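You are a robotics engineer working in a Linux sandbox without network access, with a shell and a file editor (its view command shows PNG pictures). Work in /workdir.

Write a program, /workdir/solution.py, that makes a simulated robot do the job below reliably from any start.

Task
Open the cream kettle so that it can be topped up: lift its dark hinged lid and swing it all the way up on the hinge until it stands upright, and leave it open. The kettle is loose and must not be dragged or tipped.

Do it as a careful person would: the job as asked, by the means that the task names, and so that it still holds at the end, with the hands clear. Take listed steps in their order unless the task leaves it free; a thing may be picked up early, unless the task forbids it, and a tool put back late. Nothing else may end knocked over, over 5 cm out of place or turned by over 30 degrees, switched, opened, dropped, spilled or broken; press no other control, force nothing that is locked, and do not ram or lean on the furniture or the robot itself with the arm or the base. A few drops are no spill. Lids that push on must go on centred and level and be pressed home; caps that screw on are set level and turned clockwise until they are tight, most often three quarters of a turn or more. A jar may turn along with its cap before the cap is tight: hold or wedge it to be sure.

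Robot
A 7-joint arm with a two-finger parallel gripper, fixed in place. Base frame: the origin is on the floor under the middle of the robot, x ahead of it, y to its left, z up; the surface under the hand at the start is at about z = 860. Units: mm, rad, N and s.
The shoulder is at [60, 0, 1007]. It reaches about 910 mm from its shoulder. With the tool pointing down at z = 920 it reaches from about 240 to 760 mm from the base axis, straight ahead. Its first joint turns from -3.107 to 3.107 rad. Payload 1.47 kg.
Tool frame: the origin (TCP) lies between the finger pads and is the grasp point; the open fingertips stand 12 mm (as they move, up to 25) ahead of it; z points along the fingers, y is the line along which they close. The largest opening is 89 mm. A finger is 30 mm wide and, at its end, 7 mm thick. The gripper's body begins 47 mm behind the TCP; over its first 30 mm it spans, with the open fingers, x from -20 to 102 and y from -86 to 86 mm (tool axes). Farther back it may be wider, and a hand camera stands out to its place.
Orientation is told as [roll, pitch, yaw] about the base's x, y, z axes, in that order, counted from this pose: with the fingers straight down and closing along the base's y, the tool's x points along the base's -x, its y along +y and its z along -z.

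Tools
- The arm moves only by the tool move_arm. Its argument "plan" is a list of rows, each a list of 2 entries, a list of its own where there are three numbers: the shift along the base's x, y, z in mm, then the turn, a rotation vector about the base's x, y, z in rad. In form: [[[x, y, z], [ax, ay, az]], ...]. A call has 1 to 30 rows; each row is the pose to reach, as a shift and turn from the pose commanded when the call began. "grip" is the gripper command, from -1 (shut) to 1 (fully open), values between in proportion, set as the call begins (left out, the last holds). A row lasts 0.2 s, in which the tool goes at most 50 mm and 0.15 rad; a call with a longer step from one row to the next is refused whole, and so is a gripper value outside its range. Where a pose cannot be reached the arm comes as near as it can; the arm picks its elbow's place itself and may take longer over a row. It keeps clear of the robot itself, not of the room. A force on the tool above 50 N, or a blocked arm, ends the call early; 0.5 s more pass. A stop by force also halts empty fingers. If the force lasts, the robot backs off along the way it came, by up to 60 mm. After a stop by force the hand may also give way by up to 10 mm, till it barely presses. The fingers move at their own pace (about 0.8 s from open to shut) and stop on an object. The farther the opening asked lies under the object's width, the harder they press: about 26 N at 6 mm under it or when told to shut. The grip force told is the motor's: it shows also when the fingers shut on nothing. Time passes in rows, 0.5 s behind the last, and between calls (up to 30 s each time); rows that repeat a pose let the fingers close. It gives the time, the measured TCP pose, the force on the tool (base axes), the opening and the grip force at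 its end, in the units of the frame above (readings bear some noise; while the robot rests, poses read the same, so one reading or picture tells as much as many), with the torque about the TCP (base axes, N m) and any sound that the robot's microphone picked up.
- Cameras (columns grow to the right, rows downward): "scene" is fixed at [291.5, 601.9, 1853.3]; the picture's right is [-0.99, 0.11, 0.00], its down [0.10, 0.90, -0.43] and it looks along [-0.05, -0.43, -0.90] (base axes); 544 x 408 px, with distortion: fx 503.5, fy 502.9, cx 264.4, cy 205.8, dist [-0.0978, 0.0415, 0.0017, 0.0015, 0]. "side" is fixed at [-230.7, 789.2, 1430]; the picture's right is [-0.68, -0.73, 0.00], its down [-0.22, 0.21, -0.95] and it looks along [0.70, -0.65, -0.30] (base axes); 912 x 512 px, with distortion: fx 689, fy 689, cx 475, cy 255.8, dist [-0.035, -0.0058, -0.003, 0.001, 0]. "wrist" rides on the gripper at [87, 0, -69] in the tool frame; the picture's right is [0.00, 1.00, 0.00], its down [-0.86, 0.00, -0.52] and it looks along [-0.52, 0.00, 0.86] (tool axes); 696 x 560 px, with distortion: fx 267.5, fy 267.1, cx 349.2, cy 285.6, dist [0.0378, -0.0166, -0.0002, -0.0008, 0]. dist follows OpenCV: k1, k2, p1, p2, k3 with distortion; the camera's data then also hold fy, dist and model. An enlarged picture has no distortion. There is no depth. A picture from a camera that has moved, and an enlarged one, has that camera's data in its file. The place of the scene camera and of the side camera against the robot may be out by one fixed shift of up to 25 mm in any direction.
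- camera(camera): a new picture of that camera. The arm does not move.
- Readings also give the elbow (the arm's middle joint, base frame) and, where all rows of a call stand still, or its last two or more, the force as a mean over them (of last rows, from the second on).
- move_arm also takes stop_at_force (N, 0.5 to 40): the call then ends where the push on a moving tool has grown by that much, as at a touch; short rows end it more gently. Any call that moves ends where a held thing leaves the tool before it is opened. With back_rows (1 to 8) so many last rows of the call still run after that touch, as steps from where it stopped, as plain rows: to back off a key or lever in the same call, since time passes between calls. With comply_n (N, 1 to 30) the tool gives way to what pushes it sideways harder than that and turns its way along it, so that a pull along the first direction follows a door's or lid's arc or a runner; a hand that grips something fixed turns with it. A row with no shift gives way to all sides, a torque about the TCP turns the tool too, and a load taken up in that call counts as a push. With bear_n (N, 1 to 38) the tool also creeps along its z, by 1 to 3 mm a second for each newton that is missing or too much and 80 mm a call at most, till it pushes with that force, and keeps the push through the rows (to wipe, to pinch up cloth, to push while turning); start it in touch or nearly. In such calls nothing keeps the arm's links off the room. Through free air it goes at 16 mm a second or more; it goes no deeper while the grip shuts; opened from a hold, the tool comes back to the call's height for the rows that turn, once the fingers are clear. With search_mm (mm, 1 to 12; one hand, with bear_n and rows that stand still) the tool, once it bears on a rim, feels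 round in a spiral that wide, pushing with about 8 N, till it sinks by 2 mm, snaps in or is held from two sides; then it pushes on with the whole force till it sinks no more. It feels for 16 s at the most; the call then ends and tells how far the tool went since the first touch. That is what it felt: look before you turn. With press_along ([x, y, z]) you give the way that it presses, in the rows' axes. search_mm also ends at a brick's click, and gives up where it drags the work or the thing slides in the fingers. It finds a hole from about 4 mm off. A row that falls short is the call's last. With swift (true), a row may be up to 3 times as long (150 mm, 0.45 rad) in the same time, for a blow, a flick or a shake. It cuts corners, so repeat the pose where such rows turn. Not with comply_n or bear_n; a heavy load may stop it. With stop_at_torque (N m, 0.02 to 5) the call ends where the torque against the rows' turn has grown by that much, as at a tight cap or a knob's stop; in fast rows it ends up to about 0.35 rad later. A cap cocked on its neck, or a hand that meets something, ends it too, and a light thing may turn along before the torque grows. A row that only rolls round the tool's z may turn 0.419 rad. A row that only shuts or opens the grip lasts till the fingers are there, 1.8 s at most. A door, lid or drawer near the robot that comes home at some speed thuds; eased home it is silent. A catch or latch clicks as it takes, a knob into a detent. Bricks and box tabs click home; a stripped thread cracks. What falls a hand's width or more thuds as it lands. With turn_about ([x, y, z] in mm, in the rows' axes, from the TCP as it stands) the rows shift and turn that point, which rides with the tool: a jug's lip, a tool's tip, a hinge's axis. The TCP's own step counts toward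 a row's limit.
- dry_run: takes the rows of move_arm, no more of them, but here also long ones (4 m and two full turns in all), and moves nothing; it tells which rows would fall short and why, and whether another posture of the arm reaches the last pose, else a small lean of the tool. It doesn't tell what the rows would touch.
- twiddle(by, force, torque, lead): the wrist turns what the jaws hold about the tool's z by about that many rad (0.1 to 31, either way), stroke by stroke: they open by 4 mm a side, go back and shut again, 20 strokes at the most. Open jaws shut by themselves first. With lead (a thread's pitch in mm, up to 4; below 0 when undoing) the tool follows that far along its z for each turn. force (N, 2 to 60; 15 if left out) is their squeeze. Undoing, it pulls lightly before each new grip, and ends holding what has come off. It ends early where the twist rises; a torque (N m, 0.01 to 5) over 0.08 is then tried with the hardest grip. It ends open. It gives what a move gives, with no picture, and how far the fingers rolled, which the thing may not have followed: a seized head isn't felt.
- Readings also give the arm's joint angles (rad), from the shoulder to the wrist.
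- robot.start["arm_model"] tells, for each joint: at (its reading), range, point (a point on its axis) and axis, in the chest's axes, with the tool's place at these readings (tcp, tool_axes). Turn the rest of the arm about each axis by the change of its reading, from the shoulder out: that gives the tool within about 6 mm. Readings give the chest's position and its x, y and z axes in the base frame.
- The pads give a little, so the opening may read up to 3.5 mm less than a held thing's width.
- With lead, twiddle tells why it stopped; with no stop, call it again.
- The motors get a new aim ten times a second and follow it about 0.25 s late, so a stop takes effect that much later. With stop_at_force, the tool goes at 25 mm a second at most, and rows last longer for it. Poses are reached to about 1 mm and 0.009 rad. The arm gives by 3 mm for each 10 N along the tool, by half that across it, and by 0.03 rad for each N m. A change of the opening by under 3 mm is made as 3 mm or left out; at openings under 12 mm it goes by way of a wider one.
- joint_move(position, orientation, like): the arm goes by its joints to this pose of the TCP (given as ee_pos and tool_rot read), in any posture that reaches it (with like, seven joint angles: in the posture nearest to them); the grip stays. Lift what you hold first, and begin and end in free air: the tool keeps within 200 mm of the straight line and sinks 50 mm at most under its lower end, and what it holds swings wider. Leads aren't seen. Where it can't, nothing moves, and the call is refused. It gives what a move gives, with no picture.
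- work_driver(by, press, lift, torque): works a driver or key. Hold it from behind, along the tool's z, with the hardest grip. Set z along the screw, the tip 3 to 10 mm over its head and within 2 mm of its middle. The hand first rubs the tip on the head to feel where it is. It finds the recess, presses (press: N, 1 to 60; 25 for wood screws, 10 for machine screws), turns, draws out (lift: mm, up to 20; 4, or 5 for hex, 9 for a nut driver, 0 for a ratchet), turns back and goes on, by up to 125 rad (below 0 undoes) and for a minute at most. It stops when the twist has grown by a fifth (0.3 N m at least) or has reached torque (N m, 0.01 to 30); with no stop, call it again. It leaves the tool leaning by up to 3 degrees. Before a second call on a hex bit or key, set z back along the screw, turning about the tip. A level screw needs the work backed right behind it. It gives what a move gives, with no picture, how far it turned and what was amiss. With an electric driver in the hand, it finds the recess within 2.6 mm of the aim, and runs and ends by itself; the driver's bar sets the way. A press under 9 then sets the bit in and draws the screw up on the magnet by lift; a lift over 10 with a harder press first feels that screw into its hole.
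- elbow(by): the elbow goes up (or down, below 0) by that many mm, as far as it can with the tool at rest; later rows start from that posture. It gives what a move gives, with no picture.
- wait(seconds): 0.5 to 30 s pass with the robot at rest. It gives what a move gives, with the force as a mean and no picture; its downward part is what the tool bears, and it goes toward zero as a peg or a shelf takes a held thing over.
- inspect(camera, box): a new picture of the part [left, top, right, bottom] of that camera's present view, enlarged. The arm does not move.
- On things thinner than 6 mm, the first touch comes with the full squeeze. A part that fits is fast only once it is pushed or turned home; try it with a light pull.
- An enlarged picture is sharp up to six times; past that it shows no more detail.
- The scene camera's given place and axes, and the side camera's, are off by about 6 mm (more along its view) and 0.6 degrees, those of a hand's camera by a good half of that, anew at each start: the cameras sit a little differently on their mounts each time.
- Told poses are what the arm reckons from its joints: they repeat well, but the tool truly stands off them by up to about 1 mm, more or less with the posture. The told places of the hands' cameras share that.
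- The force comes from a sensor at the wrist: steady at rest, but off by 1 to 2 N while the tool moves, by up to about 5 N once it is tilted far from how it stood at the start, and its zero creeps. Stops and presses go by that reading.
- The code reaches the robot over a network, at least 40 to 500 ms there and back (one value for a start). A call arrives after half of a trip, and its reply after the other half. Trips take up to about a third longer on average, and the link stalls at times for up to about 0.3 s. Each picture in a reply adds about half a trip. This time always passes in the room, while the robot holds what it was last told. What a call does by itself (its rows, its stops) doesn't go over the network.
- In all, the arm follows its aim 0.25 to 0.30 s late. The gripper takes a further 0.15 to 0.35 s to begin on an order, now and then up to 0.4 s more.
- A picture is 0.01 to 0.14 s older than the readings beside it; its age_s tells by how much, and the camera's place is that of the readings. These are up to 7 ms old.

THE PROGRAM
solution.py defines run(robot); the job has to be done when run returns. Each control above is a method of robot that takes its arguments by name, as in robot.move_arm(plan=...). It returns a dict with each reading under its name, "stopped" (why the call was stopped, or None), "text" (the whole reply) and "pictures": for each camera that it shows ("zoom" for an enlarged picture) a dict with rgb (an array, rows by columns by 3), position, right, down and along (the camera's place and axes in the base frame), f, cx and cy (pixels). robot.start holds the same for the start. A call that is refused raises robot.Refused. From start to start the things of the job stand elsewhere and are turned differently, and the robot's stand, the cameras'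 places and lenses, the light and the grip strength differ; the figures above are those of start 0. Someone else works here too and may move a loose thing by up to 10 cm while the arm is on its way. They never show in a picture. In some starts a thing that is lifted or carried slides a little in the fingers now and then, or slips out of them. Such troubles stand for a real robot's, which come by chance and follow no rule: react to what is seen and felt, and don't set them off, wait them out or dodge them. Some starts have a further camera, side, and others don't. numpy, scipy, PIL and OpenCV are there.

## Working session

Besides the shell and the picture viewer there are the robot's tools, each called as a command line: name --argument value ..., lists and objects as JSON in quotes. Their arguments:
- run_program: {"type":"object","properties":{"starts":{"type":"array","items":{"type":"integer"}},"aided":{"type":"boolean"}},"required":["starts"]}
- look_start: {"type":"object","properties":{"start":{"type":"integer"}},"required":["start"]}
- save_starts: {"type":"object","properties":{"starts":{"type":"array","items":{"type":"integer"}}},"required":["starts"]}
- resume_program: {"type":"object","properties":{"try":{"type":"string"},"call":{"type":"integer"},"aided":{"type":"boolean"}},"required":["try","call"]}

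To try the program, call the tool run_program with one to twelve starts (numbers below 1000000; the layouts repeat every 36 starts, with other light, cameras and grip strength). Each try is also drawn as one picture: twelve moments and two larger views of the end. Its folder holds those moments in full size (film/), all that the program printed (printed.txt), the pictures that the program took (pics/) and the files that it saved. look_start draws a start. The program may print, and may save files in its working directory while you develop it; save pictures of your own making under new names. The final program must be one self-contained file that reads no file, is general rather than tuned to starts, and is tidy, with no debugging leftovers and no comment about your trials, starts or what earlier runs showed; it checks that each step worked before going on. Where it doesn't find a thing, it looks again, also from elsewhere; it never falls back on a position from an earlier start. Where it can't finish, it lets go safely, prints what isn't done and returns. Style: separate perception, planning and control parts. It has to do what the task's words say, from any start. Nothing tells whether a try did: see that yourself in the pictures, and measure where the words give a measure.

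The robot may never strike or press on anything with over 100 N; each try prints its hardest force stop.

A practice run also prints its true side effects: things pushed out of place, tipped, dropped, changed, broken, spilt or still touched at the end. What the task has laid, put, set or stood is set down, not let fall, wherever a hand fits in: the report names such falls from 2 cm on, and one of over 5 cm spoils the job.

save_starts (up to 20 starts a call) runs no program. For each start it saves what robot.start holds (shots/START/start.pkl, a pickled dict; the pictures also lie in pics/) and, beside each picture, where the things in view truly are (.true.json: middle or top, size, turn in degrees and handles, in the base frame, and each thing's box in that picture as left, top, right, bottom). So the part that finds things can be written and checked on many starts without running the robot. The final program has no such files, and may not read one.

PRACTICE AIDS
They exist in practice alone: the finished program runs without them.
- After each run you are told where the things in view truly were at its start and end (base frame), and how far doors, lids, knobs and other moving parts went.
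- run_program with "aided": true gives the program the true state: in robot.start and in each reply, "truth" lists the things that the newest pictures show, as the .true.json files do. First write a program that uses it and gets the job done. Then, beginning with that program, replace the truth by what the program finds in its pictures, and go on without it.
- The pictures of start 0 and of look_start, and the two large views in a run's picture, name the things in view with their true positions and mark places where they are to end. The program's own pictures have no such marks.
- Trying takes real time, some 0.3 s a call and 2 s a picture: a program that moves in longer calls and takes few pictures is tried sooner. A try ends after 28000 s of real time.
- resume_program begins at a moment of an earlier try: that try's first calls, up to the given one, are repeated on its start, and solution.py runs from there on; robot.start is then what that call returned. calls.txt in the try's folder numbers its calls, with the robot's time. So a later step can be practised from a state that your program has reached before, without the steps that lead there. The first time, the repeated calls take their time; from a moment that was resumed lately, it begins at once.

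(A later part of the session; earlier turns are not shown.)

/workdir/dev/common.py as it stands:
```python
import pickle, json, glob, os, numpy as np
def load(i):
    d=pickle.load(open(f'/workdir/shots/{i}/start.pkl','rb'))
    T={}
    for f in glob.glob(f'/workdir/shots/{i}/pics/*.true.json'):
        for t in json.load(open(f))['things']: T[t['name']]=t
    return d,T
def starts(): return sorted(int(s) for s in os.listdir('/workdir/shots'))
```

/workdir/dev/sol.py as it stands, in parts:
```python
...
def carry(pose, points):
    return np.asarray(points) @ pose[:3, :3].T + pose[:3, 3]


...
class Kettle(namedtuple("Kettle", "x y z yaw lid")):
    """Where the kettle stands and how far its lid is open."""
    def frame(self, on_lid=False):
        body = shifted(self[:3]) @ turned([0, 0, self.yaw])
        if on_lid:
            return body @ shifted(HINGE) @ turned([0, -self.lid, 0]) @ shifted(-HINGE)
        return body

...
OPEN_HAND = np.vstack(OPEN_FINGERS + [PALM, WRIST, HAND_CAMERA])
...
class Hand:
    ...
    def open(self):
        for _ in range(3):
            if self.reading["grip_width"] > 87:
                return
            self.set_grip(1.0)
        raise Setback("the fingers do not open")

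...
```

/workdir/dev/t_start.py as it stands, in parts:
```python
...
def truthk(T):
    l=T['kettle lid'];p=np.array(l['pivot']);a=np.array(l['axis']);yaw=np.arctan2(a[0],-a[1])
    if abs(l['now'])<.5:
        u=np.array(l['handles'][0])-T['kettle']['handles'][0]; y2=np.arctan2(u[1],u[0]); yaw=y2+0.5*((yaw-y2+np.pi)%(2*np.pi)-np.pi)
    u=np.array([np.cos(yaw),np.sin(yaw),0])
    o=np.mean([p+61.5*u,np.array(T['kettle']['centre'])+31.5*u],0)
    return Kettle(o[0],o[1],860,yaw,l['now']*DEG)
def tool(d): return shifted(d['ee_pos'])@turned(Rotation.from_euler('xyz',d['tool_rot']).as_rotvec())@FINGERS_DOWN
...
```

run_program --starts '[12,13,14,15,16,17,18,19,20,21,22,23]' --aided true

```text
start 12: the program ran to its end; ended at 57 s after 31 calls; force stops 0; side effects: none; picture: runs/010_start12/film.png
truly, at the start (base frame, mm): kettle lid middle [474.0, 458.0, 1059.0], turned to -0.0 degrees (shut 0.0, open 82.0); kettle middle [448.0, 468.0, 958.0], turned 160.0 degrees
truly, at the end (base frame, mm): kettle lid middle [428.0, 475.0, 1116.0], turned to 81.9 degrees (shut 0.0, open 82.0); kettle middle [449.0, 469.0, 958.0], turned 162.0 degrees; kettle switch middle [455.0, 568.0, 882.0], turned to 0.0 degrees (shut 0.0, open 14.0)
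truly, parts that move: kettle lid turns from 0 (shut) to 82 (open) degrees: -0 at the start, -0 to 82 on the way, 81.9 at the end; kettle switch turns from 0 (shut) to 14 (open) degrees: -0 at the start, -0 to -0 on the way, 0 at the end; grinder head turns from 0 (shut) to 360 (open) degrees: 0 at the start, 0 to 0 on the way, 0 at the end
 look wrist 475.6 456.3 861.7 yaw 340.3 lid -0.5 n231 sh0.92 d1.6
 look wrist 477.5 457.9 858.5 yaw 340.2 lid 0.2 n159 sh0.92 d0.8
 grasp [-60.  36.  36.]
 look wrist 477.5 458.4 859.8 yaw 340.2 lid -0.6 n139 sh0.99 d0.5
 look wrist 477.5 458.1 859.2 yaw 340.2 lid 0.2 n149 sh0.95 d0.5
0.41:(1.0 -1.3 0.3) L0.0 z[860.0, 1056.0]
0.66:(0.8 -1.3 0.2) L0.1 z[860.0, 1056.0]
0.91:(0.5 -2.3 -2.1) L0.4 z[860.0, 1056.0]
1.16:(0.7 -2.5 -1.1) L0.5 z[860.0, 1056.0]
1.41:(-0.4 -4.3 -1.2) L2.7 z[860.0, 1056.0]
 look wrist 481.7 461.1 856.2 yaw 343.0 lid 83.7 n185 sh0.76 d1.1
The kettle's lid stands open.
grip:1.2,-1.1,0.3 8:0.9,-1.2,-0.1 79:0.2,-0.4,-1.7 80:-0.1,-1.1,-1.0 81:-0.3,-0.8,-1.0 82:0.4,0.2,0.2 83:0.7,-0.9,1.0 84:1.0,-1.2,0.8 85:0.9,-1.4,1.0

start 13: the program ran to its end; ended at 57 s after 34 calls; force stops 0; side effects: none; picture: runs/010_start13/film.png
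truly, at the start (base frame, mm): kettle lid middle [443.0, 458.0, 1059.0], turned to -0.0 degrees (shut 0.0, open 82.0); kettle middle [470.0, 449.0, 958.0], turned -18.0 degrees
truly, at the end (base frame, mm): kettle lid middle [490.0, 442.0, 1116.0], turned to 82.0 degrees (shut 0.0, open 82.0); kettle middle [469.0, 448.0, 958.0], turned -18.0 degrees; salt drum lid middle [765.0, 503.0, 996.0], turned -57.0 degrees; kettle switch middle [462.0, 349.0, 882.0], turned to 0.0 degrees (shut 0.0, open 14.0); salt drum middle [765.0, 503.0, 928.0], turned -57.0 degrees
truly, parts that move: kettle lid turns from 0 (shut) to 82 (open) degrees: -0 at the start, -0 to 82 on the way, 82 at the end; kettle switch turns from 0 (shut) to 14 (open) degrees: -0 at the start, -0 to -0 on the way, 0 at the end; grinder head turns from 0 (shut) to 360 (open) degrees: 0 at the start, 0 to 0 on the way, 0 at the end
 look wrist 436.7 457.9 859.4 yaw 162.2 lid 1.1 n107 sh0.86 d2.6
 look wrist 437.8 458.9 859.2 yaw 162.1 lid -0.0 n158 sh0.97 d0.5
 grasp [90. 48. 48.]
 look wrist 437.8 459.1 859.9 yaw 162.0 lid -1.2 n139 sh0.94 d0.5
 look wrist 437.8 459.1 859.9 yaw 162.0 lid -1.1 n109 sh0.96 d0.4
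0.15:(-0.3 -0.2 -1.6) L0.4 z[860.0, 1056.0]
0.40:(-0.4 0.1 -2.0) L0.4 z[860.0, 1056.0]
0.65:(1.3 -0.1 -1.5) L1.0 z[860.0, 1056.0]
0.90:(2.3 -0.5 -1.0) L1.0 z[860.0, 1056.0]
1.15:(1.9 -1.1 1.5) L2.6 z[860.0, 1056.0]
 look wrist 436.1 459.2 858.8 yaw 162.2 lid 83.2 n168 sh0.82 d1.1
The kettle's lid stands open.
grip:-0.2,-0.3,1.0 8:1.1,-1.7,1.4 79:-0.1,0.5,-3.6 80:0.5,0.0,-4.8 81:0.5,0.8,-5.4 82:-0.1,0.2,-5.3 83:2.0,0.4,-5.2 82:1.6,0.7,-5.1

start 14: the program ran to its end; ended at 188 s after 113 calls; force stops 0; side effects: none; picture: runs/010_start14/film.png
truly, at the start (base frame, mm): kettle lid middle [397.0, 394.0, 1059.0], turned to -0.0 degrees (shut 0.0, open 82.0); kettle middle [418.0, 412.0, 958.0], turned 42.0 degrees
truly, at the end (base frame, mm): kettle lid middle [397.0, 394.0, 1059.0], turned to -0.0 degrees (shut 0.0, open 82.0); kettle middle [418.0, 412.0, 958.0], turned 42.0 degrees; kettle switch middle [501.0, 357.0, 882.0], turned to -0.0 degrees (shut 0.0, open 14.0); salt drum lid middle [730.0, 467.0, 996.0], turned -57.0 degrees
truly, parts that move: kettle lid turns from 0 (shut) to 82 (open) degrees: -0 at the start, -0 to -0 on the way, -0 at the end; kettle switch turns from 0 (shut) to 14 (open) degrees: -0 at the start, -0 to -0 on the way, -0 at the end
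 look wrist 391.8 389.9 859.8 yaw 221.8 lid 0.8 n130 sh0.87 d2.3
 look wrist 395.2 390.8 860.7 yaw 222.1 lid -0.1 n115 sh0.99 d0.7
 grasp [60. 90. 90.]
 look wrist 395.2 391.0 859.7 yaw 222.2 lid 0.2 n97 sh0.92 d0.6
 look wrist None
Starting over: the hand camera does not show the kettle
 look wrist 395.4 390.7 860.2 yaw 222.0 lid -0.1 n109 sh0.98 d0.9
 look wrist 395.3 390.5 860.5 yaw 221.9 lid -0.2 n131 sh0.96 d0.7
 grasp [60. 90. 90.]
 look wrist 395.3 391.0 859.6 yaw 222.2 lid 0.4 n101 sh0.94 d0.6
 look wrist None
Starting over: the hand camera does not show the kettle
 look wrist 395.5 390.6 859.7 yaw 221.9 lid 0.0 n107 sh1.00 d1.0
 look wrist 395.2 390.6 860.6 yaw 221.9 lid -0.2 n129 sh0.97 d0.7
 grasp [60. 90. 90.]
 look wrist 395.2 391.2 859.6 yaw 222.2 lid 0.4 n101 sh0.94 d0.6
 look wrist None
Starting over: the hand camera does not show the kettle
 look wrist 395.3 390.8 859.7 yaw 221.9 lid 0.1 n111 sh1.00 d0.9
 look wrist 395.2 390.6 860.6 yaw 221.9 lid -0.2 n130 sh0.97 d0.7
 grasp [60. 90. 90.]
 look wrist 395.2 391.1 859.4 yaw 222.2 lid 0.4 n101 sh0.94 d0.6
 look wrist None
Starting over: the hand camera does not show the kettle
 look wrist 395.5 390.8 859.8 yaw 222.0 lid 0.2 n108 sh0.99 d1.0
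 look wrist 395.4 390.7 860.4 yaw 221.8 lid -0.2 n126 sh0.97 d0.7
 grasp [60. 90. 90.]
 look wrist 395.3 391.1 859.2 yaw 222.1 lid 0.4 n101 sh0.95 d0.6
 look wrist None
Starting over: the hand camera does not show the kettle
 look wrist 395.4 390.5 860.3 yaw 221.9 lid -0.1 n109 sh1.00 d0.9
 look wrist 395.3 390.7 860.5 yaw 221.9 lid -0.2 n135 sh0.99 d0.7
 grasp [60. 90. 90.]
 look wrist 395.6 391.0 859.7 yaw 222.2 lid 0.3 n97 sh0.92 d0.6
 look wrist None
Starting over: the hand camera does not show the kettle
 look wrist 395.2 390.6 860.1 yaw 221.9 lid -0.0 n111 sh1.00 d1.0
 look wrist 395.1 390.6 860.7 yaw 221.9 lid -0.2 n131 sh1.00 d0.7
 grasp [60. 90. 90.]
 look wrist 395.1 391.0 859.4 yaw 222.2 lid 0.5 n99 sh0.94 d0.6
 look wrist None
Starting over: the hand camera does not show the kettle
 look wrist 395.4 390.7 859.9 yaw 221.9 lid -0.0 n110 sh0.99 d1.0
 look wrist 395.3 390.3 860.7 yaw 221.9 lid -0.3 n130 sh0.99 d0.7
 grasp [60. 90. 90.]
 look wrist 395.3 391.0 859.3 yaw 222.2 lid 0.4 n100 sh0.94 d0.6
 look wrist None
Starting over: the hand camera does not show the kettle
 look wrist 395.4 390.6 859.9 yaw 222.0 lid 0.1 n108 sh1.00 d1.0
Not done: the kettle's lid is not seen open.

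start 15: the program ran to its end; ended at 55 s after 30 calls; force stops 0; side effects: none; picture: runs/010_start15/film.png
truly, at the start (base frame, mm): kettle lid middle [317.0, 320.0, 1059.0], turned to -0.0 degrees (shut 0.0, open 82.0); kettle middle [297.0, 339.0, 958.0], turned 138.0 degrees; kettle switch middle [343.0, 427.0, 882.0], turned to -0.0 degrees (shut 0.0, open 14.0)
truly, at the end (base frame, mm): kettle lid middle [280.0, 353.0, 1116.0], turned to 82.0 degrees (shut 0.0, open 82.0); kettle middle [297.0, 339.0, 958.0], turned 138.0 degrees; kettle switch middle [343.0, 427.0, 882.0], turned to 0.0 degrees (shut 0.0, open 14.0)
truly, parts that move: kettle lid turns from 0 (shut) to 82 (open) degrees: -0 at the start, -0 to 82 on the way, 82 at the end; kettle switch turns from 0 (shut) to 14 (open) degrees: -0 at the start, -0 to -0 on the way, 0 at the end
 look wrist 319.1 317.6 860.1 yaw 318.3 lid 0.0 n222 sh0.97 d1.2
 look wrist 320.6 317.8 860.7 yaw 318.3 lid -1.0 n165 sh0.92 d0.7
 grasp [ 0. 24. 24.]
 look wrist 320.8 317.4 860.8 yaw 318.3 lid -0.6 n161 sh0.95 d0.6
 look wrist 320.7 317.7 860.4 yaw 318.3 lid -0.2 n145 sh0.95 d0.7
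0.08:(0.1 0.0 0.5) L0.0 z[860.0, 1056.0]
0.33:(0.4 0.5 0.2) L0.1 z[860.0, 1056.0]
0.58:(0.1 0.2 0.4) L1.3 z[860.0, 1056.0]
0.83:(0.0 0.2 0.6) L1.1 z[860.0, 1056.0]
1.08:(-1.6 0.8 1.4) L2.6 z[860.0, 1056.0]
 look wrist 320.0 319.0 858.8 yaw 318.8 lid 80.9 n113 sh0.78 d1.1
The kettle's lid stands open.
grip:0.2,-0.7,0.6 8:-1.6,0.4,-1.2 79:-0.0,-0.7,-4.2 80:0.1,0.6,-2.2 81:-0.2,0.9,-1.8 82:0.3,0.0,-0.8 83:2.2,0.4,1.7 82:0.5,-0.3,0.5

start 16: the program ran to its end; ended at 72 s after 37 calls; force stops 0; side effects: none; picture: runs/010_start16/film.png
truly, at the start (base frame, mm): kettle lid middle [706.0, 3.0, 1059.0], turned to -0.0 degrees (shut 0.0, open 82.0); kettle middle [706.0, 31.0, 958.0], turned 92.0 degrees
truly, at the end (base frame, mm): kettle lid middle [705.0, 54.0, 1116.0], turned to 82.0 degrees (shut 0.0, open 82.0); kettle middle [707.0, 32.0, 958.0], turned 93.0 degrees; kettle switch middle [802.0, 62.0, 882.0], turned to 0.0 degrees (shut 0.0, open 14.0)
truly, parts that move: kettle lid turns from 0 (shut) to 82 (open) degrees: -0 at the start, -0 to 82 on the way, 82 at the end; kettle switch turns from 0 (shut) to 14 (open) degrees: -0 at the start, -0 to -0 on the way, 0 at the end; cauldron handle turns from 0 (shut) to 207 (open) degrees: -0 at the start, -0 to -0 on the way, -0 at the end; grinder head turns from 0 (shut) to 360 (open) degrees: 0 at the start, 0 to 0 on the way, 0 at the end
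 look wrist None
 look scene 705.9 -5.1 878.9 yaw 272.4 lid 1.1 n181 sh0.96 d6.2
 look wrist 707.2 1.8 858.2 yaw 272.1 lid 0.4 n166 sh0.92 d0.8
 grasp [-45.  36.  36.]
 look wrist 706.6 1.2 858.8 yaw 272.0 lid 0.1 n149 sh0.95 d0.5
 look wrist 706.9 1.0 859.5 yaw 272.0 lid -0.4 n137 sh0.91 d0.4
0.59:(1.7 0.4 0.9) L0.3 z[860.0, 1056.0]
0.84:(1.6 0.4 1.2) L0.7 z[860.0, 1056.0]
1.09:(1.2 0.4 1.1) L1.1 z[860.0, 1056.0]
1.34:(1.3 0.2 1.0) L1.3 z[860.0, 1056.0]
1.59:(0.2 0.4 2.7) L2.8 z[860.0, 1056.0]
 look wrist 709.8 -0.9 857.6 yaw 273.9 lid 82.2 n186 sh0.78 d1.1
The kettle's lid stands open.
grip:1.6,0.5,1.2 8:1.6,1.0,0.7 79:1.0,0.7,-2.4 80:1.4,2.3,-0.9 81:0.3,1.3,-0.9 82:0.6,2.6,0.4 83:2.0,3.2,1.8 84:2.2,3.1,1.4 85:2.4,1.9,2.1

start 17: the program ran to its end; ended at 62 s after 32 calls; force stops 0; side effects: none; picture: runs/010_start17/film.png
truly, at the start (base frame, mm): kettle lid middle [329.0, 582.0, 1059.0], turned to -0.0 degrees (shut 0.0, open 82.0); kettle middle [325.0, 554.0, 958.0], turned -98.0 degrees
truly, at the end (base frame, mm): kettle lid middle [323.0, 532.0, 1116.0], turned to 81.7 degrees (shut 0.0, open 82.0); kettle middle [326.0, 554.0, 958.0], turned -99.0 degrees; kettle switch middle [227.0, 545.0, 882.0], turned to 0.0 degrees (shut 0.0, open 14.0)
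truly, parts that move: kettle lid turns from 0 (shut) to 82 (open) degrees: -0 at the start, -0 to 82 on the way, 81.7 at the end; kettle switch turns from 0 (shut) to 14 (open) degrees: -0 at the start, -0 to -0 on the way, 0 at the end
 look wrist None
 look scene 323.4 578.2 860.7 yaw 82.0 lid -0.3 n204 sh0.97 d5.8
 look wrist 329.9 586.2 860.0 yaw 81.7 lid -0.6 n165 sh0.93 d0.6
 grasp [-165.   24.   24.]
 look wrist 330.4 586.3 860.7 yaw 81.7 lid -1.1 n163 sh0.94 d0.4
 look wrist 330.5 585.8 860.2 yaw 81.7 lid -0.2 n86 sh0.92 d0.4
0.05:(-0.4 0.8 -0.9) L0.0 z[860.0, 1056.0]
0.30:(-1.2 1.0 -0.8) L0.1 z[860.0, 1056.0]
0.55:(-2.1 1.1 -2.7) L0.4 z[860.0, 1056.0]
0.80:(-4.1 2.3 -1.2) L1.4 z[860.0, 1056.0]
1.05:(-4.3 2.4 -2.7) L3.0 z[860.0, 1056.0]
 look wrist 331.3 585.8 860.7 yaw 81.2 lid 83.2 n133 sh0.86 d1.1
The kettle's lid stands open.
grip:-0.5,0.8,-1.0 8:-2.0,1.5,-1.4 79:-2.3,1.4,0.7 80:-3.0,1.9,2.0 81:-2.4,1.0,1.9 82:-2.8,1.2,2.4 83:-1.2,1.1,2.6 84:-1.1,1.4,2.6 85:-0.9,1.5,3.2

start 18: the program ran to its end; ended at 188 s after 113 calls; force stops 0; side effects: none; picture: runs/010_start18/film.png
truly, at the start (base frame, mm): kettle lid middle [462.0, 309.0, 1059.0], turned to -0.0 degrees (shut 0.0, open 82.0); kettle middle [485.0, 325.0, 958.0], turned 36.0 degrees
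truly, at the end (base frame, mm): kettle lid middle [462.0, 309.0, 1059.0], turned to -0.0 degrees (shut 0.0, open 82.0); kettle middle [485.0, 325.0, 958.0], turned 36.0 degrees; kettle switch middle [561.0, 261.0, 882.0], turned to -0.0 degrees (shut 0.0, open 14.0); salt drum lid middle [801.0, 467.0, 996.0], turned -57.0 degrees
truly, parts that move: kettle lid turns from 0 (shut) to 82 (open) degrees: -0 at the start, -0 to -0 on the way, -0 at the end; kettle switch turns from 0 (shut) to 14 (open) degrees: -0 at the start, -0 to -0 on the way, -0 at the end
 look wrist 454.9 305.5 861.4 yaw 215.1 lid 1.1 n142 sh0.89 d3.1
 look wrist 457.6 307.9 862.3 yaw 216.0 lid -0.2 n115 sh0.92 d0.7
 grasp [75. 90. 90.]
 look wrist 458.3 308.6 860.6 yaw 216.0 lid 0.4 n96 sh0.88 d0.6
 look wrist None
Starting over: the hand camera does not show the kettle
 look wrist 457.7 307.9 862.0 yaw 215.9 lid -0.2 n128 sh0.96 d0.9
 look wrist 457.5 307.7 861.7 yaw 215.9 lid -0.0 n131 sh0.94 d0.7
 grasp [75. 90. 90.]
 look wrist 458.0 308.6 860.5 yaw 215.9 lid 0.3 n98 sh0.88 d0.6
 look wrist None
Starting over: the hand camera does not show the kettle
 look wrist 457.8 307.8 861.7 yaw 215.9 lid -0.1 n131 sh0.97 d0.8
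 look wrist 457.7 307.6 861.8 yaw 215.9 lid -0.1 n129 sh0.91 d0.7
 grasp [75. 90. 90.]
 look wrist 457.4 307.4 861.8 yaw 215.7 lid -0.5 n91 sh0.82 d0.5
 look wrist None
Starting over: the hand camera does not show the kettle
 look wrist 457.6 307.7 862.0 yaw 215.8 lid -0.3 n132 sh0.97 d0.8
 look wrist 457.5 307.7 861.5 yaw 215.9 lid 0.0 n132 sh0.94 d0.7
 grasp [75. 90. 90.]
 look wrist 458.4 308.4 860.6 yaw 216.0 lid 0.5 n94 sh0.87 d0.5
 look wrist None
Starting over: the hand camera does not show the kettle
 look wrist 457.6 307.6 862.3 yaw 215.8 lid -0.3 n130 sh0.96 d0.9
 look wrist 457.7 307.9 862.0 yaw 215.9 lid -0.2 n135 sh0.96 d0.6
 grasp [75. 90. 90.]
 look wrist 457.6 307.4 862.1 yaw 215.7 lid -0.6 n93 sh0.85 d0.5
 look wrist None
Starting over: the hand camera does not show the kettle
 look wrist 457.4 307.9 861.7 yaw 215.9 lid -0.2 n132 sh0.96 d0.8
 look wrist 457.7 307.6 861.8 yaw 215.9 lid -0.0 n132 sh0.94 d0.7
 grasp [75. 90. 90.]
 look wrist 458.3 308.3 860.7 yaw 216.0 lid 0.5 n94 sh0.86 d0.6
 look wrist None
Starting over: the hand camera does not show the kettle
 look wrist 457.4 307.3 862.4 yaw 215.9 lid -0.5 n128 sh0.96 d0.8
 look wrist 457.5 307.9 861.7 yaw 215.9 lid -0.1 n130 sh0.94 d0.7
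 grasp [75. 90. 90.]
 look wrist 457.6 307.8 861.7 yaw 215.7 lid -0.5 n93 sh0.85 d0.4
 look wrist None
Starting over: the hand camera does not show the kettle
 look wrist 457.4 307.3 862.6 yaw 215.9 lid -0.4 n130 sh0.97 d0.9
 look wrist 457.6 308.0 861.6 yaw 215.9 lid -0.0 n130 sh0.94 d0.7
 grasp [75. 90. 90.]
 look wrist 458.3 308.4 860.3 yaw 215.9 lid 0.3 n100 sh0.89 d0.5
 look wrist None
Starting over: the hand camera does not show the kettle
 look wrist 457.7 307.2 862.1 yaw 215.8 lid -0.4 n129 sh0.96 d0.8
Not done: the kettle's lid is not seen open.

start 19: the program ran to its end; ended at 54 s after 32 calls; force stops 0; side effects: none; picture: runs/010_start19/film.png
truly, at the start (base frame, mm): kettle lid middle [593.0, 295.0, 1059.0], turned to -0.0 degrees (shut 0.0, open 82.0); kettle middle [589.0, 267.0, 958.0], turned -97.0 degrees
truly, at the end (base frame, mm): kettle lid middle [586.0, 246.0, 1116.0], turned to 82.0 degrees (shut 0.0, open 82.0); kettle middle [589.0, 267.0, 958.0], turned -98.0 degrees; kettle switch middle [490.0, 256.0, 882.0], turned to 0.0 degrees (shut 0.0, open 14.0)
truly, parts that move: kettle lid turns from 0 (shut) to 82 (open) degrees: -0 at the start, -0 to 82 on the way, 82 at the end; kettle switch turns from 0 (shut) to 14 (open) degrees: -0 at the start, -0 to -0 on the way, 0 at the end; cauldron handle turns from 0 (shut) to 207 (open) degrees: -0 at the start, -0 to -0 on the way, -0 at the end
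 look wrist 591.6 297.7 858.8 yaw 82.0 lid -0.6 n195 sh0.88 d2.5
 look wrist 593.1 297.8 859.9 yaw 82.8 lid -0.2 n175 sh0.96 d0.7
 grasp [75. 24. 24.]
 look wrist 592.9 297.9 860.2 yaw 82.8 lid -0.2 n159 sh0.93 d0.5
 look wrist 592.9 297.8 860.5 yaw 82.9 lid -0.3 n155 sh0.94 d0.4
0.44:(-0.2 0.0 -0.3) L0.1 z[860.0, 1056.0]
0.69:(-0.6 1.0 -1.1) L0.9 z[860.0, 1056.0]
0.94:(-0.6 1.0 -0.9) L0.9 z[860.0, 1056.0]
1.19:(-0.6 1.1 -0.9) L0.9 z[860.0, 1056.0]
1.44:(-1.8 0.9 1.0) L2.8 z[860.0, 1056.0]
 look wrist 593.9 300.1 859.2 yaw 82.1 lid 83.3 n206 sh0.88 d1.0
The kettle's lid stands open.
grip:-0.8,0.4,-0.1 8:0.1,0.3,-0.6 79:1.6,1.6,-1.7 80:1.3,2.4,-1.5 81:1.6,1.0,-1.1 82:1.4,2.1,-1.0 83:3.2,0.3,-0.6 82:3.0,1.1,-0.5

start 20: the program ran to its end; ended at 52 s after 30 calls; force stops 0; side effects: none; picture: runs/010_start20/film.png
truly, at the start (base frame, mm): kettle lid middle [362.0, 368.0, 1059.0], turned to -0.0 degrees (shut 0.0, open 82.0); kettle middle [340.0, 385.0, 958.0], turned 146.0 degrees
truly, at the end (base frame, mm): kettle lid middle [322.0, 397.0, 1116.0], turned to 81.9 degrees (shut 0.0, open 82.0); kettle middle [340.0, 385.0, 958.0], turned 145.0 degrees; kettle switch middle [375.0, 478.0, 882.0], turned to 0.0 degrees (shut 0.0, open 14.0)
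truly, parts that move: kettle lid turns from 0 (shut) to 82 (open) degrees: -0 at the start, -0 to 82 on the way, 81.9 at the end; kettle switch turns from 0 (shut) to 14 (open) degrees: -0 at the start, -0 to -0 on the way, 0 at the end
 look wrist 363.7 366.1 861.1 yaw 325.7 lid -0.8 n238 sh0.95 d1.7
 look wrist 365.1 366.7 861.2 yaw 325.7 lid -1.3 n156 sh0.91 d0.8
 grasp [-30.  36.  36.]
 look wrist 365.1 366.5 860.0 yaw 325.6 lid -0.1 n150 sh0.99 d0.6
 look wrist 365.2 366.5 860.0 yaw 325.7 lid -0.1 n142 sh0.89 d0.4
0.11:(-0.6 -0.2 0.6) L0.0 z[860.0, 1056.0]
0.36:(-0.5 -3.2 0.7) L0.0 z[860.0, 1056.0]
0.61:(0.1 -0.2 0.3) L0.2 z[860.0, 1056.0]
0.86:(-0.0 -1.1 0.2) L1.1 z[860.0, 1056.0]
1.11:(-1.2 -1.5 0.8) L2.5 z[860.0, 1056.0]
 look wrist 366.6 365.8 859.4 yaw 325.6 lid 83.8 n192 sh0.96 d0.9
The kettle's lid stands open.
grip:-0.3,-0.0,0.4 8:0.4,0.5,0.3 79:0.5,-1.0,-3.9 80:0.6,-1.0,-3.2 81:-0.3,-0.6,-2.0 82:0.4,-0.3,-2.4 83:2.0,-0.7,-1.1 82:0.9,-0.0,-2.9

start 21: the program ran to its end; ended at 60 s after 33 calls; force stops 0; side effects: none; picture: runs/010_start21/film.png
truly, at the start (base frame, mm): kettle lid middle [604.0, 273.0, 1059.0], turned to -0.0 degrees (shut 0.0, open 82.0); kettle middle [613.0, 246.0, 958.0], turned -71.0 degrees; kettle switch middle [529.0, 192.0, 882.0], turned to -0.0 degrees (shut 0.0, open 14.0)
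truly, at the end (base frame, mm): kettle lid middle [621.0, 225.0, 1116.0], turned to 81.9 degrees (shut 0.0, open 82.0); kettle middle [613.0, 246.0, 958.0], turned -71.0 degrees; kettle switch middle [529.0, 192.0, 882.0], turned to 0.0 degrees (shut 0.0, open 14.0)
truly, parts that move: kettle lid turns from 0 (shut) to 82 (open) degrees: -0 at the start, -0 to 82 on the way, 81.9 at the end; kettle switch turns from 0 (shut) to 14 (open) degrees: -0 at the start, -0 to -0 on the way, 0 at the end; cauldron handle turns from 0 (shut) to 207 (open) degrees: -0 at the start, -0 to -0 on the way, -0 at the end
 look wrist 602.8 276.6 856.8 yaw 108.6 lid 0.5 n229 sh0.85 d1.7
 look wrist 602.1 275.7 858.7 yaw 109.0 lid 0.0 n163 sh0.98 d0.7
 grasp [30. 36. 36.]
 look wrist 601.9 276.2 859.1 yaw 109.0 lid -0.1 n159 sh0.99 d0.5
 look wrist 601.8 276.2 859.7 yaw 108.9 lid -0.5 n157 sh0.99 d0.5
0.49:(1.3 1.8 -0.1) L0.1 z[860.0, 1056.0]
0.74:(1.3 2.1 -0.4) L0.2 z[860.0, 1056.0]
0.99:(1.5 1.9 -0.4) L0.1 z[860.0, 1056.0]
1.24:(1.4 2.1 -0.3) L0.2 z[860.0, 1056.0]
1.49:(0.7 0.8 1.3) L2.8 z[860.0, 1056.0]
 look wrist 601.9 278.2 859.5 yaw 108.1 lid 83.5 n187 sh0.96 d1.0
The kettle's lid stands open.
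grip:-0.6,-0.6,1.2 8:1.9,-0.8,1.8 79:1.6,-0.9,-3.6 80:1.6,-0.5,-2.9 81:1.3,-0.4,-2.2 82:2.5,-1.6,-0.9 83:3.3,-1.0,-1.1 82:3.8,-1.2,-1.0

start 22: the program ran to its end; ended at 89 s after 55 calls; force stops 0; side effects: none; picture: runs/010_start22/film.png
truly, at the start (base frame, mm): kettle lid middle [351.0, 553.0, 1059.0], turned to -0.0 degrees (shut 0.0, open 82.0); kettle middle [331.0, 534.0, 958.0], turned -135.0 degrees
truly, at the end (base frame, mm): kettle lid middle [316.0, 518.0, 1116.0], turned to 81.8 degrees (shut 0.0, open 82.0); kettle middle [331.0, 534.0, 958.0], turned -134.0 degrees; kettle switch middle [245.0, 584.0, 882.0], turned to 0.0 degrees (shut 0.0, open 14.0)
truly, parts that move: kettle lid turns from 0 (shut) to 82 (open) degrees: -0 at the start, -0 to 82 on the way, 81.8 at the end; kettle switch turns from 0 (shut) to 14 (open) degrees: -0 at the start, -0 to -0 on the way, 0 at the end
 look wrist 357.6 558.6 852.2 yaw 44.3 lid 0.3 n97 sh0.91 d4.8
 look wrist 354.1 555.4 861.1 yaw 44.5 lid -0.7 n125 sh0.81 d0.5
 grasp [-30. -24. -24.]
 look wrist 354.2 555.6 861.0 yaw 44.5 lid -0.9 n106 sh0.72 d0.4
 look wrist 354.6 555.5 860.4 yaw 44.4 lid -0.4 n87 sh0.63 d0.3
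-0.12:(0.1 0.2 1.2) L0.0 z[860.0, 1056.0]
0.13:(0.1 0.3 1.1) L0.0 z[860.0, 1056.0]
0.38:(-0.7 0.2 0.5) L0.1 z[860.0, 1056.0]
0.63:(-1.9 0.1 -2.2) L0.4 z[860.0, 1056.0]
0.88:(-4.4 -0.6 -1.3) L3.0 z[860.0, 1056.0]
 look wrist None
 look scene 354.1 538.1 862.9 yaw 46.0 lid 78.9 n242 sh0.96 d5.9
 look wrist 354.4 557.9 860.1 yaw 45.8 lid 81.5 n216 sh0.77 d0.8
 grasp [30. 36. 36.]
 look wrist 354.4 558.1 860.2 yaw 45.9 lid 82.0 n166 sh0.70 d0.6
 look wrist 353.8 557.5 860.5 yaw 45.8 lid 81.8 n144 sh0.65 d0.5

 look wrist 355.1 558.2 859.6 yaw 45.8 lid 83.1 n171 sh0.90 d0.9
The kettle's lid stands open.
grip:-0.3,-0.1,0.7 8:-3.3,-0.8,-1.5 79:0.2,-0.8,-0.8 80:-0.1,-1.4,0.2 81:0.2,-1.5,0.2 82:-1.0,-1.7,1.8 83:1.5,-0.4,4.6 84:1.4,-0.6,4.3 85:1.5,-1.3,5.5 grip:-0.7,-0.9,0.9 79:-1.4,-0.7,1.2 80:-0.9,-0.6,1.6 81:-1.4,-1.0,2.0 82:-1.4,-1.0,2.5 83:1.6,-0.4,3.2 82:-0.0,-0.6,1.8

start 23: the program ran to its end; ended at 64 s after 34 calls; force stops 0; side effects: none; picture: runs/010_start23/film.png
truly, at the start (base frame, mm): kettle lid middle [640.0, 169.0, 1059.0], turned to -0.0 degrees (shut 0.0, open 82.0); kettle middle [614.0, 160.0, 958.0], turned -159.0 degrees
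truly, at the end (base frame, mm): kettle lid middle [593.0, 151.0, 1116.0], turned to 81.9 degrees (shut 0.0, open 82.0); kettle middle [613.0, 160.0, 958.0], turned -159.0 degrees; kettle switch middle [556.0, 241.0, 882.0], turned to 0.0 degrees (shut 0.0, open 14.0)
truly, parts that move: kettle lid turns from 0 (shut) to 82 (open) degrees: -0 at the start, -0 to 82 on the way, 81.9 at the end; kettle switch turns from 0 (shut) to 14 (open) degrees: -0 at the start, -0 to -0 on the way, 0 at the end; cauldron handle turns from 0 (shut) to 207 (open) degrees: -0 at the start, -0 to -0 on the way, -0 at the end
 look wrist 642.5 171.7 858.8 yaw 20.8 lid -1.2 n186 sh0.83 d2.0
 look wrist 643.5 171.6 860.0 yaw 21.1 lid -0.6 n171 sh0.85 d0.4
 grasp [ 45. -24. -24.]
 look wrist 643.9 172.3 860.0 yaw 20.8 lid -0.4 n140 sh0.78 d0.3
 look wrist 643.9 172.2 859.8 yaw 21.7 lid -0.5 n114 sh0.74 d0.3
0.45:(1.3 -0.9 -0.4) L0.4 z[860.0, 1056.0]
0.70:(1.6 -1.7 -0.3) L1.1 z[860.0, 1056.0]
0.95:(2.4 -1.7 0.3) L0.9 z[860.0, 1056.0]
1.20:(2.3 -1.7 0.3) L0.9 z[860.0, 1056.0]
1.45:(-0.5 1.2 1.7) L2.5 z[860.0, 1056.0]
 look wrist None
 look scene 633.4 166.2 869.8 yaw 21.3 lid 79.9 n243 sh0.89 d5.9
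The kettle's lid stands open.
grip:1.0,-0.4,0.0 8:3.1,1.9,1.1 79:-1.2,1.7,2.8 80:-0.7,1.6,3.9 81:-1.2,2.1,4.3 82:-0.1,1.5,3.7 83:1.1,0.8,3.5 82:1.4,1.2,3.4
```

```bash
cd /workdir/dev; cat > t_force.py <<'E'
import pickle,glob,sys
from t_start import *
np.set_printoptions(precision=1,suppress=True,linewidth=200)
for f in sorted(glob.glob('../runs/%s_start*/log.pkl'%sys.argv[1]),key=lambda s:int(s.split('start')[1].split('/')[0])):
    st,log,looks=pickle.load(open(f,'rb'))
    op=[i for i,(n,kw,r) in enumerate(log) if kw.get('grip')==1.0]
    if not op: continue
    i=op[-1]; j=[i for i,(n,kw,r) in enumerate(log) if kw.get('grip')==-1.0][-1]
    k=Kettle(*[l for l in looks if l[0]<j and l[2]][-1][2][0]); R=k.frame()[:3,:3]
    tl=[( [t.get('foot_top_z') for t in r.get('truth',[]) if t['name']=='kettle'] or [None])[0] for n,kw,r in log[j:i+1]]
    L=[( [t.get('now') for t in r.get('truth',[]) if t['name']=='kettle lid'] or [None])[0] for n,kw,r in log[j:i+1]]
    print(f.split('/')[2],'pre',np.array(log[j-1][2]['force'])@R,'grip',np.array(log[j][2]['mean force'])@R,'top',np.array(log[i-1][2]['mean force'])@R,'free',np.array(log[i][2]['mean force'])@R, L[-9:], [t and int(t[1]-1056) for t in tl[-9:]])
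E
python t_force.py 009; python t_force.py 010
```

```text
009_start0 pre [ 0.6 -0.3 -0.3] grip [ 0.5 -0.  -0.2] top [ 3.1 -0.4  0.3] free [0.9 0.3 0.1] [8.4, 78.7, 79.2, 80.2, 81.3, 82.0, 82.0, 82.0, 82.0] [0, 0, 0, 0, 0, 0, 0, 0, 0]
009_start1 pre [0.6 0.9 0.2] grip [0.8 0.7 0.2] top [ 4.4 -0.3  0.1] free [ 2.5 -0.4  0.3] [0.0, 7.5, 78.7, 79.8, 80.7, 81.8, 82.0, 82.0, 82.0] [0, 0, 0, 0, 0, 0, 0, 0, 0]
009_start2 pre [ 0.   0.  -0.1] grip [-0.2  0.2 -0.1] top [ 2.1  1.  -4.8] free [ 0.5  0.4 -0.3] [0.0, 8.8, 79.3, 80.4, 81.1, 81.9, 82.0, 81.9, 81.9] [0, 0, 0, 0, 0, 0, 0, 0, 0]
009_start3 pre [ 0.  -0.2  0.4] grip [0.2 0.5 0.6] top [2.3 1.  2.8] free [ 0.5 -0.1  1. ] [-0.0, 8.1, 78.9, 80.0, 80.8, 81.7, 82.0, 82.0, 82.0] [0, 0, 0, 0, 0, 0, 0, 0, 0]
009_start4 pre [ 0.2 -0.3 -0.3] grip [ 0.1 -0.3 -0.2] top [ 2.3 -0.1 -5.1] free [ 0.7 -0.2 -0.9] [8.5, 78.2, 79.3, 80.2, 81.1, 82.0, 82.0, 82.0, 82.0] [0, 0, 0, 0, 0, 0, 0, 1, 0]
009_start5 pre [-0.7  0.2 -0.4] grip [-0.4  0.1 -0.4] top [ 1.7  0.1 -2.8] free [-0.1 -0.3 -1.4] [77.9, 78.8, 79.9, 80.8, 81.6, 82.0, 82.0, 82.0, 82.0] [0, 0, 0, 0, 0, 0, 1, 0, 0]
009_start6 pre [ 0.   0.3 -0.2] grip [-0.4  0.4  0.1] top [ 3.  -0.5  4.3] free [ 1.6 -0.3 -0.4] [7.7, 78.1, 79.1, 80.1, 81.2, 82.0, 82.0, 82.0, 82.0] [0, 0, 0, 0, 0, 0, 1, 2, 0]
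009_start7 pre [-1.6 -0.6  0.1] grip [-2.3 -1.   0.1] top [-0.7 -0.3 -1. ] free [-2.3 -0.1  2.4] [9.0, 78.5, 79.7, 80.7, 81.4, 82.0, 82.0, 81.6, 81.7] [0, 0, 0, 0, 0, 0, 0, 0, 0]
009_start8 pre [-0.   0.2  0.4] grip [ 0.  -0.   0.4] top [ 2.9 -0.4  2.4] free [ 0.9 -0.1  1.4] [0.0, 8.2, 79.1, 80.1, 81.2, 82.0, 82.0, 82.0, 82.0] [0, 0, 0, 0, 0, 0, 0, 0, 0]
009_start9 pre [0.1 0.5 0.7] grip [-0.1  0.6  0.6] top [ 2.6  1.1 -1.5] free [1.5 0.8 0.1] [-0.0, 8.6, 78.7, 79.7, 80.6, 81.7, 82.0, 82.0, 82.0] [0, 0, 0, 0, 0, 0, 0, 0, 0]
009_start10 pre [-0.5 -0.4  0.2] grip [-1.1 -0.2  0.3] top [ 1.8 -0.   1.1] free [0.1 0.1 0. ] [0.0, 8.7, 79.4, 80.3, 81.3, 82.0, 82.0, 82.0, 82.0] [0, 0, 0, 0, 0, 0, 0, 0, 0]
009_start11 pre [0.2 0.  0.3] grip [0.1 0.  0.3] top [3.1 1.  3.1] free [0.6 0.3 0.1] [78.1, 78.7, 80.1, 81.0, 81.9, 82.0, 82.0, 82.0, 82.0] [0, 0, 0, 0, 0, 0, 1, 1, 0]
010_start12 pre [ 1.  -1.1  0.4] grip [ 1.2 -1.1  0.3] top [ 0.9 -1.4  1. ] free [-0.9 -1.5 -1.3] [8.5, 79.2, 80.3, 81.3, 82.0, 82.0, 82.0, 82.0, 81.9] [0, 0, 0, 0, 0, 0, 1, 2, 0]
010_start13 pre [ 0.3 -0.2  0.2] grip [-0.2 -0.3  1. ] top [ 1.6  0.7 -5.1] free [ 0.1 -0.1 -0.4] [2.6, 9.0, 79.1, 79.9, 80.9, 81.9, 82.0, 82.0, 82.0] [0, 0, 0, 0, 0, 0, 0, 0, 0]
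010_start15 pre [0.  0.1 0.4] grip [ 0.2 -0.7  0.6] top [ 0.5 -0.3  0.5] free [ 0.1 -0.5 -0.3] [2.6, 8.5, 78.7, 79.7, 80.7, 81.8, 82.0, 82.0, 82.0] [0, 0, 0, 0, 0, 0, 0, 0, 0]
010_start16 pre [1.5 0.7 1.2] grip [1.6 0.5 1.2] top [2.4 1.9 2.1] free [0.2 2.1 1.9] [8.3, 79.3, 80.5, 81.7, 82.0, 82.0, 82.0, 82.0, 82.0] [0, 0, 0, 0, 0, 0, 1, 2, 0]
010_start17 pre [-0.4  0.7 -1.1] grip [-0.5  0.8 -1. ] top [-0.9  1.5  3.2] free [-2.9  2.7 -0.3] [8.5, 78.9, 79.7, 80.8, 82.0, 82.0, 82.0, 82.0, 81.7] [0, 0, 0, 0, 0, 0, 1, 1, 0]
010_start19 pre [-0.3 -0.   0. ] grip [-0.8  0.4 -0.1] top [ 3.   1.1 -0.5] free [ 1.1  0.6 -0.1] [2.8, 8.6, 79.1, 80.1, 81.3, 81.9, 82.0, 82.0, 82.0] [0, 0, 0, 0, 0, 0, 0, 0, 0]
010_start20 pre [-0.1  0.2  0.3] grip [-0.3 -0.   0.4] top [ 0.9 -0.  -2.9] free [ 0.4 -0.1 -0.5] [2.5, 8.7, 78.7, 79.7, 80.4, 81.5, 82.0, 82.0, 81.9] [0, 0, 0, 0, 0, 0, 0, 0, 0]
010_start21 pre [-0.9  0.7  0.9] grip [-0.6 -0.6  1.2] top [ 3.8 -1.2 -1. ] free [ 1.4 -0.2 -1.2] [2.8, 8.0, 79.6, 80.7, 81.8, 82.0, 82.0, 82.0, 81.9] [0, 0, 0, 0, 0, 0, 0, 0, 0]
010_start22 pre [-0.6 -1.1  0.7] grip [-0.7 -0.9  0.9] top [-0.  -0.6  1.8] free [-0.6 -0.5  0.7] [81.8, 78.9, 79.9, 80.8, 81.8, 82.0, 82.0, 81.8] [0, 0, 0, 0, 0, 0, 0, 0]
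010_start23 pre [-0.6  0.7 -0.4] grip [ 1.  -0.4  0. ] top [1.4 1.2 3.4] free [-0.9  0.3  1.5] [2.5, 8.0, 79.1, 80.1, 81.4, 82.0, 82.0, 82.0, 81.9] [0, 0, 0, 0, 0, 0, 0, 0, 0]
```

```bash
cd /workdir/dev; cat t_plan.py; cat > t_things.py <<'E'
from t_start import *
for i in range(24):
    d,T=load(i);k=truthk(T)
    o=[]
    for n,t in T.items():
        if n.startswith('kettle') or 'foot_top_z' not in t: continue
        c=carry(np.linalg.inv(k.frame()),t['centre'])
        o.append('%s(%.0f,%.0f d%.0f top%.0f)'%(n,c[0],c[1],np.hypot(*c[:2]),t['foot_top_z'][1]-860))
    print(i,'side' in d['pictures'],' '.join(o))
E
python t_things.py
```

```text
from t_start import *
for i in starts()[:24]:
    d,T=load(i);k=truthk(T);P=Planner(d);t=time.time()
    p=next(P.plans(k,np.array(d['joint angles'])),None)
    kn=k.knob();b=np.arctan2(kn[1],kn[0]-60)
    print(i,'r %.0f rel %.0f'%(np.hypot(kn[0]-60,kn[1]),((k.yaw-b)/DEG)%360-180),p and (np.round(np.array(p.grasp)/DEG),np.round(p.joints,1),np.round(p.lookout[:3,3]-kn)),'%.1fs'%(time.time()-t))
0 True 
1 True 
2 True 
3 True 
4 True 
5 True 
6 True 
7 True 
8 True 
9 True 
10 True 
11 True 
12 True 
13 True 
14 True 
15 True 
16 True 
17 True 
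18 True 
19 True 
20 True 
21 True 
22 True 
23 True 
```

View /workdir/runs/010_start22/film.png

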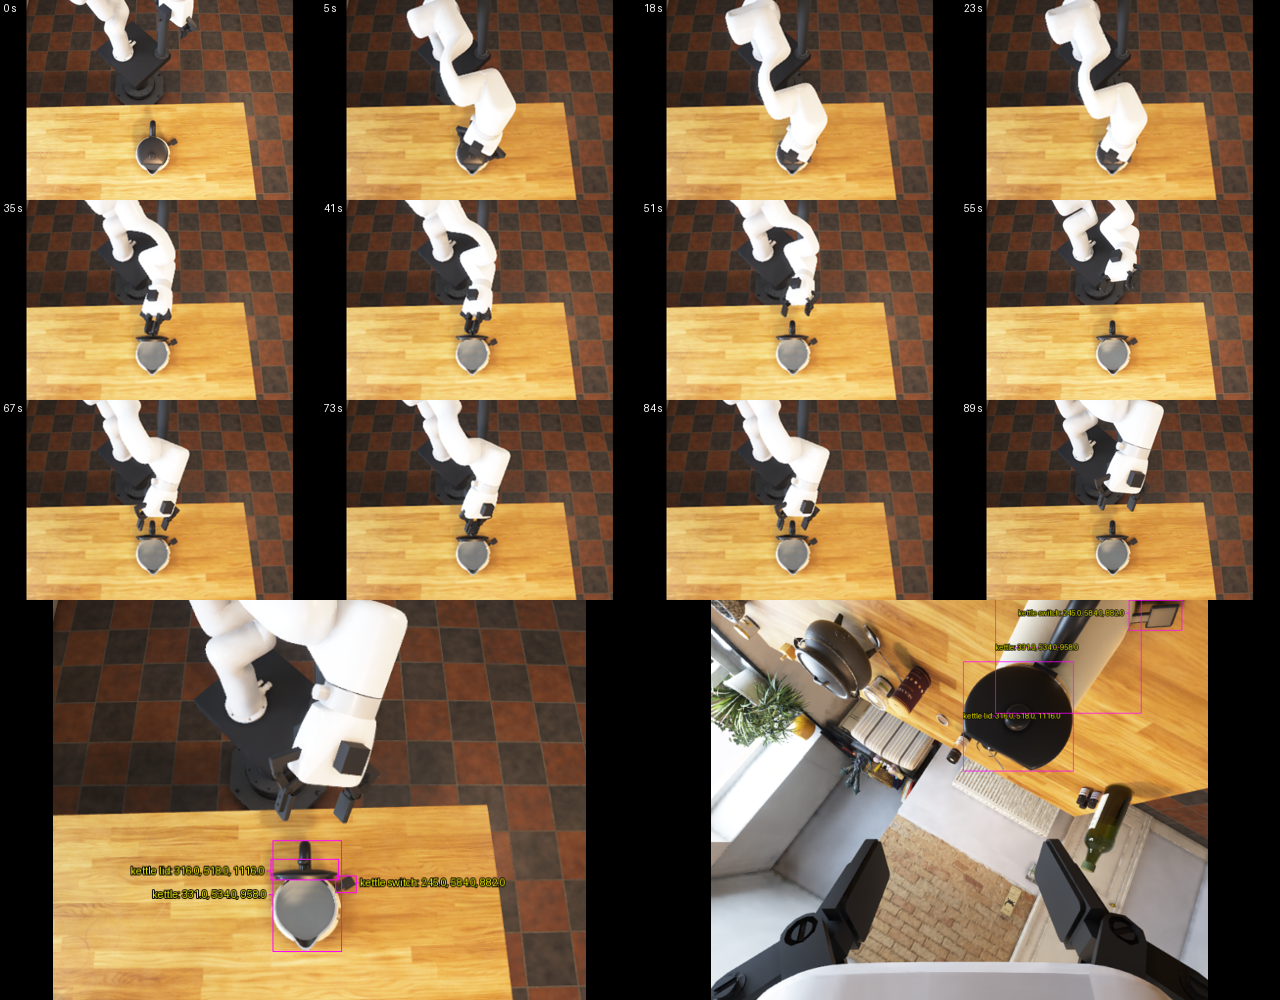

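```bash
cd /workdir/dev; cat > t_things.py <<'E'
import pickle,glob
from t_start import *
for f in sorted(glob.glob('../runs/009_start*/log.pkl')+glob.glob('../runs/010_start*/log.pkl'),key=lambda s:int(s.split('start')[1].split('/')[0])):
    st,log,looks=pickle.load(open(f,'rb'))
    T={}
    for r in [st]+[l[2] for l in log]:
        for t in r.get('truth',[]): T.setdefault(t['name'],t)
    k=truthk(T);o=[]
    hand=np.vstack([carry(tool(r),OPEN_HAND) for n,kw,r in log if 'ee_pos' in r])
    for n,t in T.items():
        if n.startswith('kettle'): continue
        c=carry(np.linalg.inv(k.frame()),t['centre']); top=t.get('foot_top_z',[0,t['centre'][2]])[1]
        o.append('%s(d%.0f top%.0f hand%.0f)'%(n,np.hypot(*c[:2]),top-860,np.linalg.norm(hand-[*t['centre'][:2],top],axis=1).min()))
    print(f.split('/')[2],'low %.0f'%(hand[:,2].min()-860),' '.join(o))
E
python t_things.py
```

```text
009_start0 low 205 salt drum lid(d354 top139 hand245) salt drum(d354 top136 hand246) cauldron handle(d491 top133 hand282)
009_start1 low 219 salt drum lid(d339 top139 hand296) cauldron handle(d315 top133 hand295) salt drum(d339 top136 hand297) cauldron lid(d367 top200 hand330) tablespoon(d341 top18 hand364) iron cauldron(d367 top166 hand338)
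009_start2 low 220 
009_start3 low 223 salt drum lid(d258 top139 hand231) salt drum(d258 top136 hand233) cauldron handle(d340 top133 hand297) cauldron lid(d395 top200 hand331) tablespoon(d321 top18 hand340) iron cauldron(d395 top166 hand341) grinder head(d436 top116 hand404)
009_start4 low 211 salt drum lid(d417 top139 hand229) grinder head(d468 top116 hand321) teaspoon(d427 top73 hand354) glass ramekin(d415 top38 hand355) pepper grinder(d468 top100 hand330)
009_start5 low 209 salt drum lid(d270 top139 hand195) salt drum(d270 top136 hand197) grinder head(d390 top116 hand388) cauldron handle(d401 top133 hand220) tablespoon(d364 top18 hand295) glass ramekin(d374 top38 hand391) pepper grinder(d390 top100 hand393) teaspoon(d399 top73 hand393) iron cauldron(d453 top166 hand250)
009_start6 low 185 salt drum lid(d433 top139 hand362)
009_start7 low 210 olive oil cap(d339 top279 hand285) olive oil bottle(d339 top276 hand286) clove oil cap(d384 top63 hand376) cedar oil cap(d387 top63 hand383) clove oil bottle(d384 top60 hand378) cedar oil bottle(d387 top60 hand384) sage oil cap(d410 top63 hand400)
009_start8 low 130 olive oil cap(d415 top279 hand322) olive oil bottle(d415 top276 hand322)
009_start9 low 197 salt drum lid(d277 top139 hand143) salt drum(d277 top136 hand146) teaspoon(d271 top73 hand308) glass ramekin(d252 top38 hand303) pepper grinder(d294 top100 hand272) grinder head(d294 top116 hand265) grinder cap(d326 top9 hand313) cauldron handle(d459 top133 hand191) tablespoon(d397 top18 hand279) cauldron lid(d503 top200 hand211) iron cauldron(d503 top166 hand221) charcoal tub lid(d508 top87 hand319)
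009_start10 low 196 olive oil cap(d377 top279 hand320) teaspoon(d277 top73 hand290) glass ramekin(d274 top38 hand296) salt drum lid(d392 top139 hand202) grinder head(d350 top116 hand276) olive oil bottle(d377 top276 hand320) pepper grinder(d350 top100 hand285) clove oil cap(d375 top63 hand372) clove oil bottle(d375 top60 hand373) cedar oil cap(d395 top63 hand386) sage oil cap(d404 top63 hand398) salt drum(d392 top136 hand204) cedar oil bottle(d395 top60 hand387) grinder cap(d411 top9 hand351)
009_start11 low 181 salt drum lid(d428 top139 hand357) salt drum(d428 top136 hand359)
010_start12 low 219 salt drum lid(d323 top139 hand261) salt drum(d323 top136 hand262) grinder head(d405 top116 hand367) glass ramekin(d372 top38 hand379) teaspoon(d391 top73 hand383) pepper grinder(d405 top100 hand373)
010_start13 low 196 salt drum lid(d328 top139 hand194) salt drum(d328 top136 hand196) tablespoon(d421 top18 hand323) grinder head(d430 top116 hand384) iron cauldron(d510 top166 hand260)
010_start14 low 177 salt drum lid(d344 top139 hand293) salt drum(d344 top136 hand294)
010_start15 low 208 
010_start16 low 220 salt drum lid(d303 top139 hand257) cauldron handle(d435 top133 hand358) salt drum(d303 top136 hand258) grinder head(d408 top116 hand381) tablespoon(d398 top18 hand389)
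010_start17 low 109 olive oil cap(d438 top279 hand345) teaspoon(d394 top73 hand367) glass ramekin(d387 top38 hand378) olive oil bottle(d438 top276 hand345)
010_start18 low 178 salt drum lid(d377 top139 hand331) salt drum(d377 top136 hand332)
010_start19 low 207 salt drum lid(d268 top139 hand226) salt drum(d268 top136 hand227) cauldron handle(d321 top133 hand306) cauldron lid(d376 top200 hand321) tablespoon(d314 top18 hand343) iron cauldron(d376 top166 hand337)
010_start20 low 221 
010_start21 low 220 salt drum lid(d330 top139 hand289) salt drum(d330 top136 hand290) cauldron handle(d383 top133 hand352) tablespoon(d378 top18 hand395) cauldron lid(d438 top200 hand380)
010_start22 low 115 
010_start23 low 146 cauldron handle(d298 top133 hand258) cauldron lid(d350 top200 hand290) salt drum lid(d335 top139 hand322) iron cauldron(d350 top166 hand296) salt drum(d335 top136 hand323) tablespoon(d328 top18 hand353)
```

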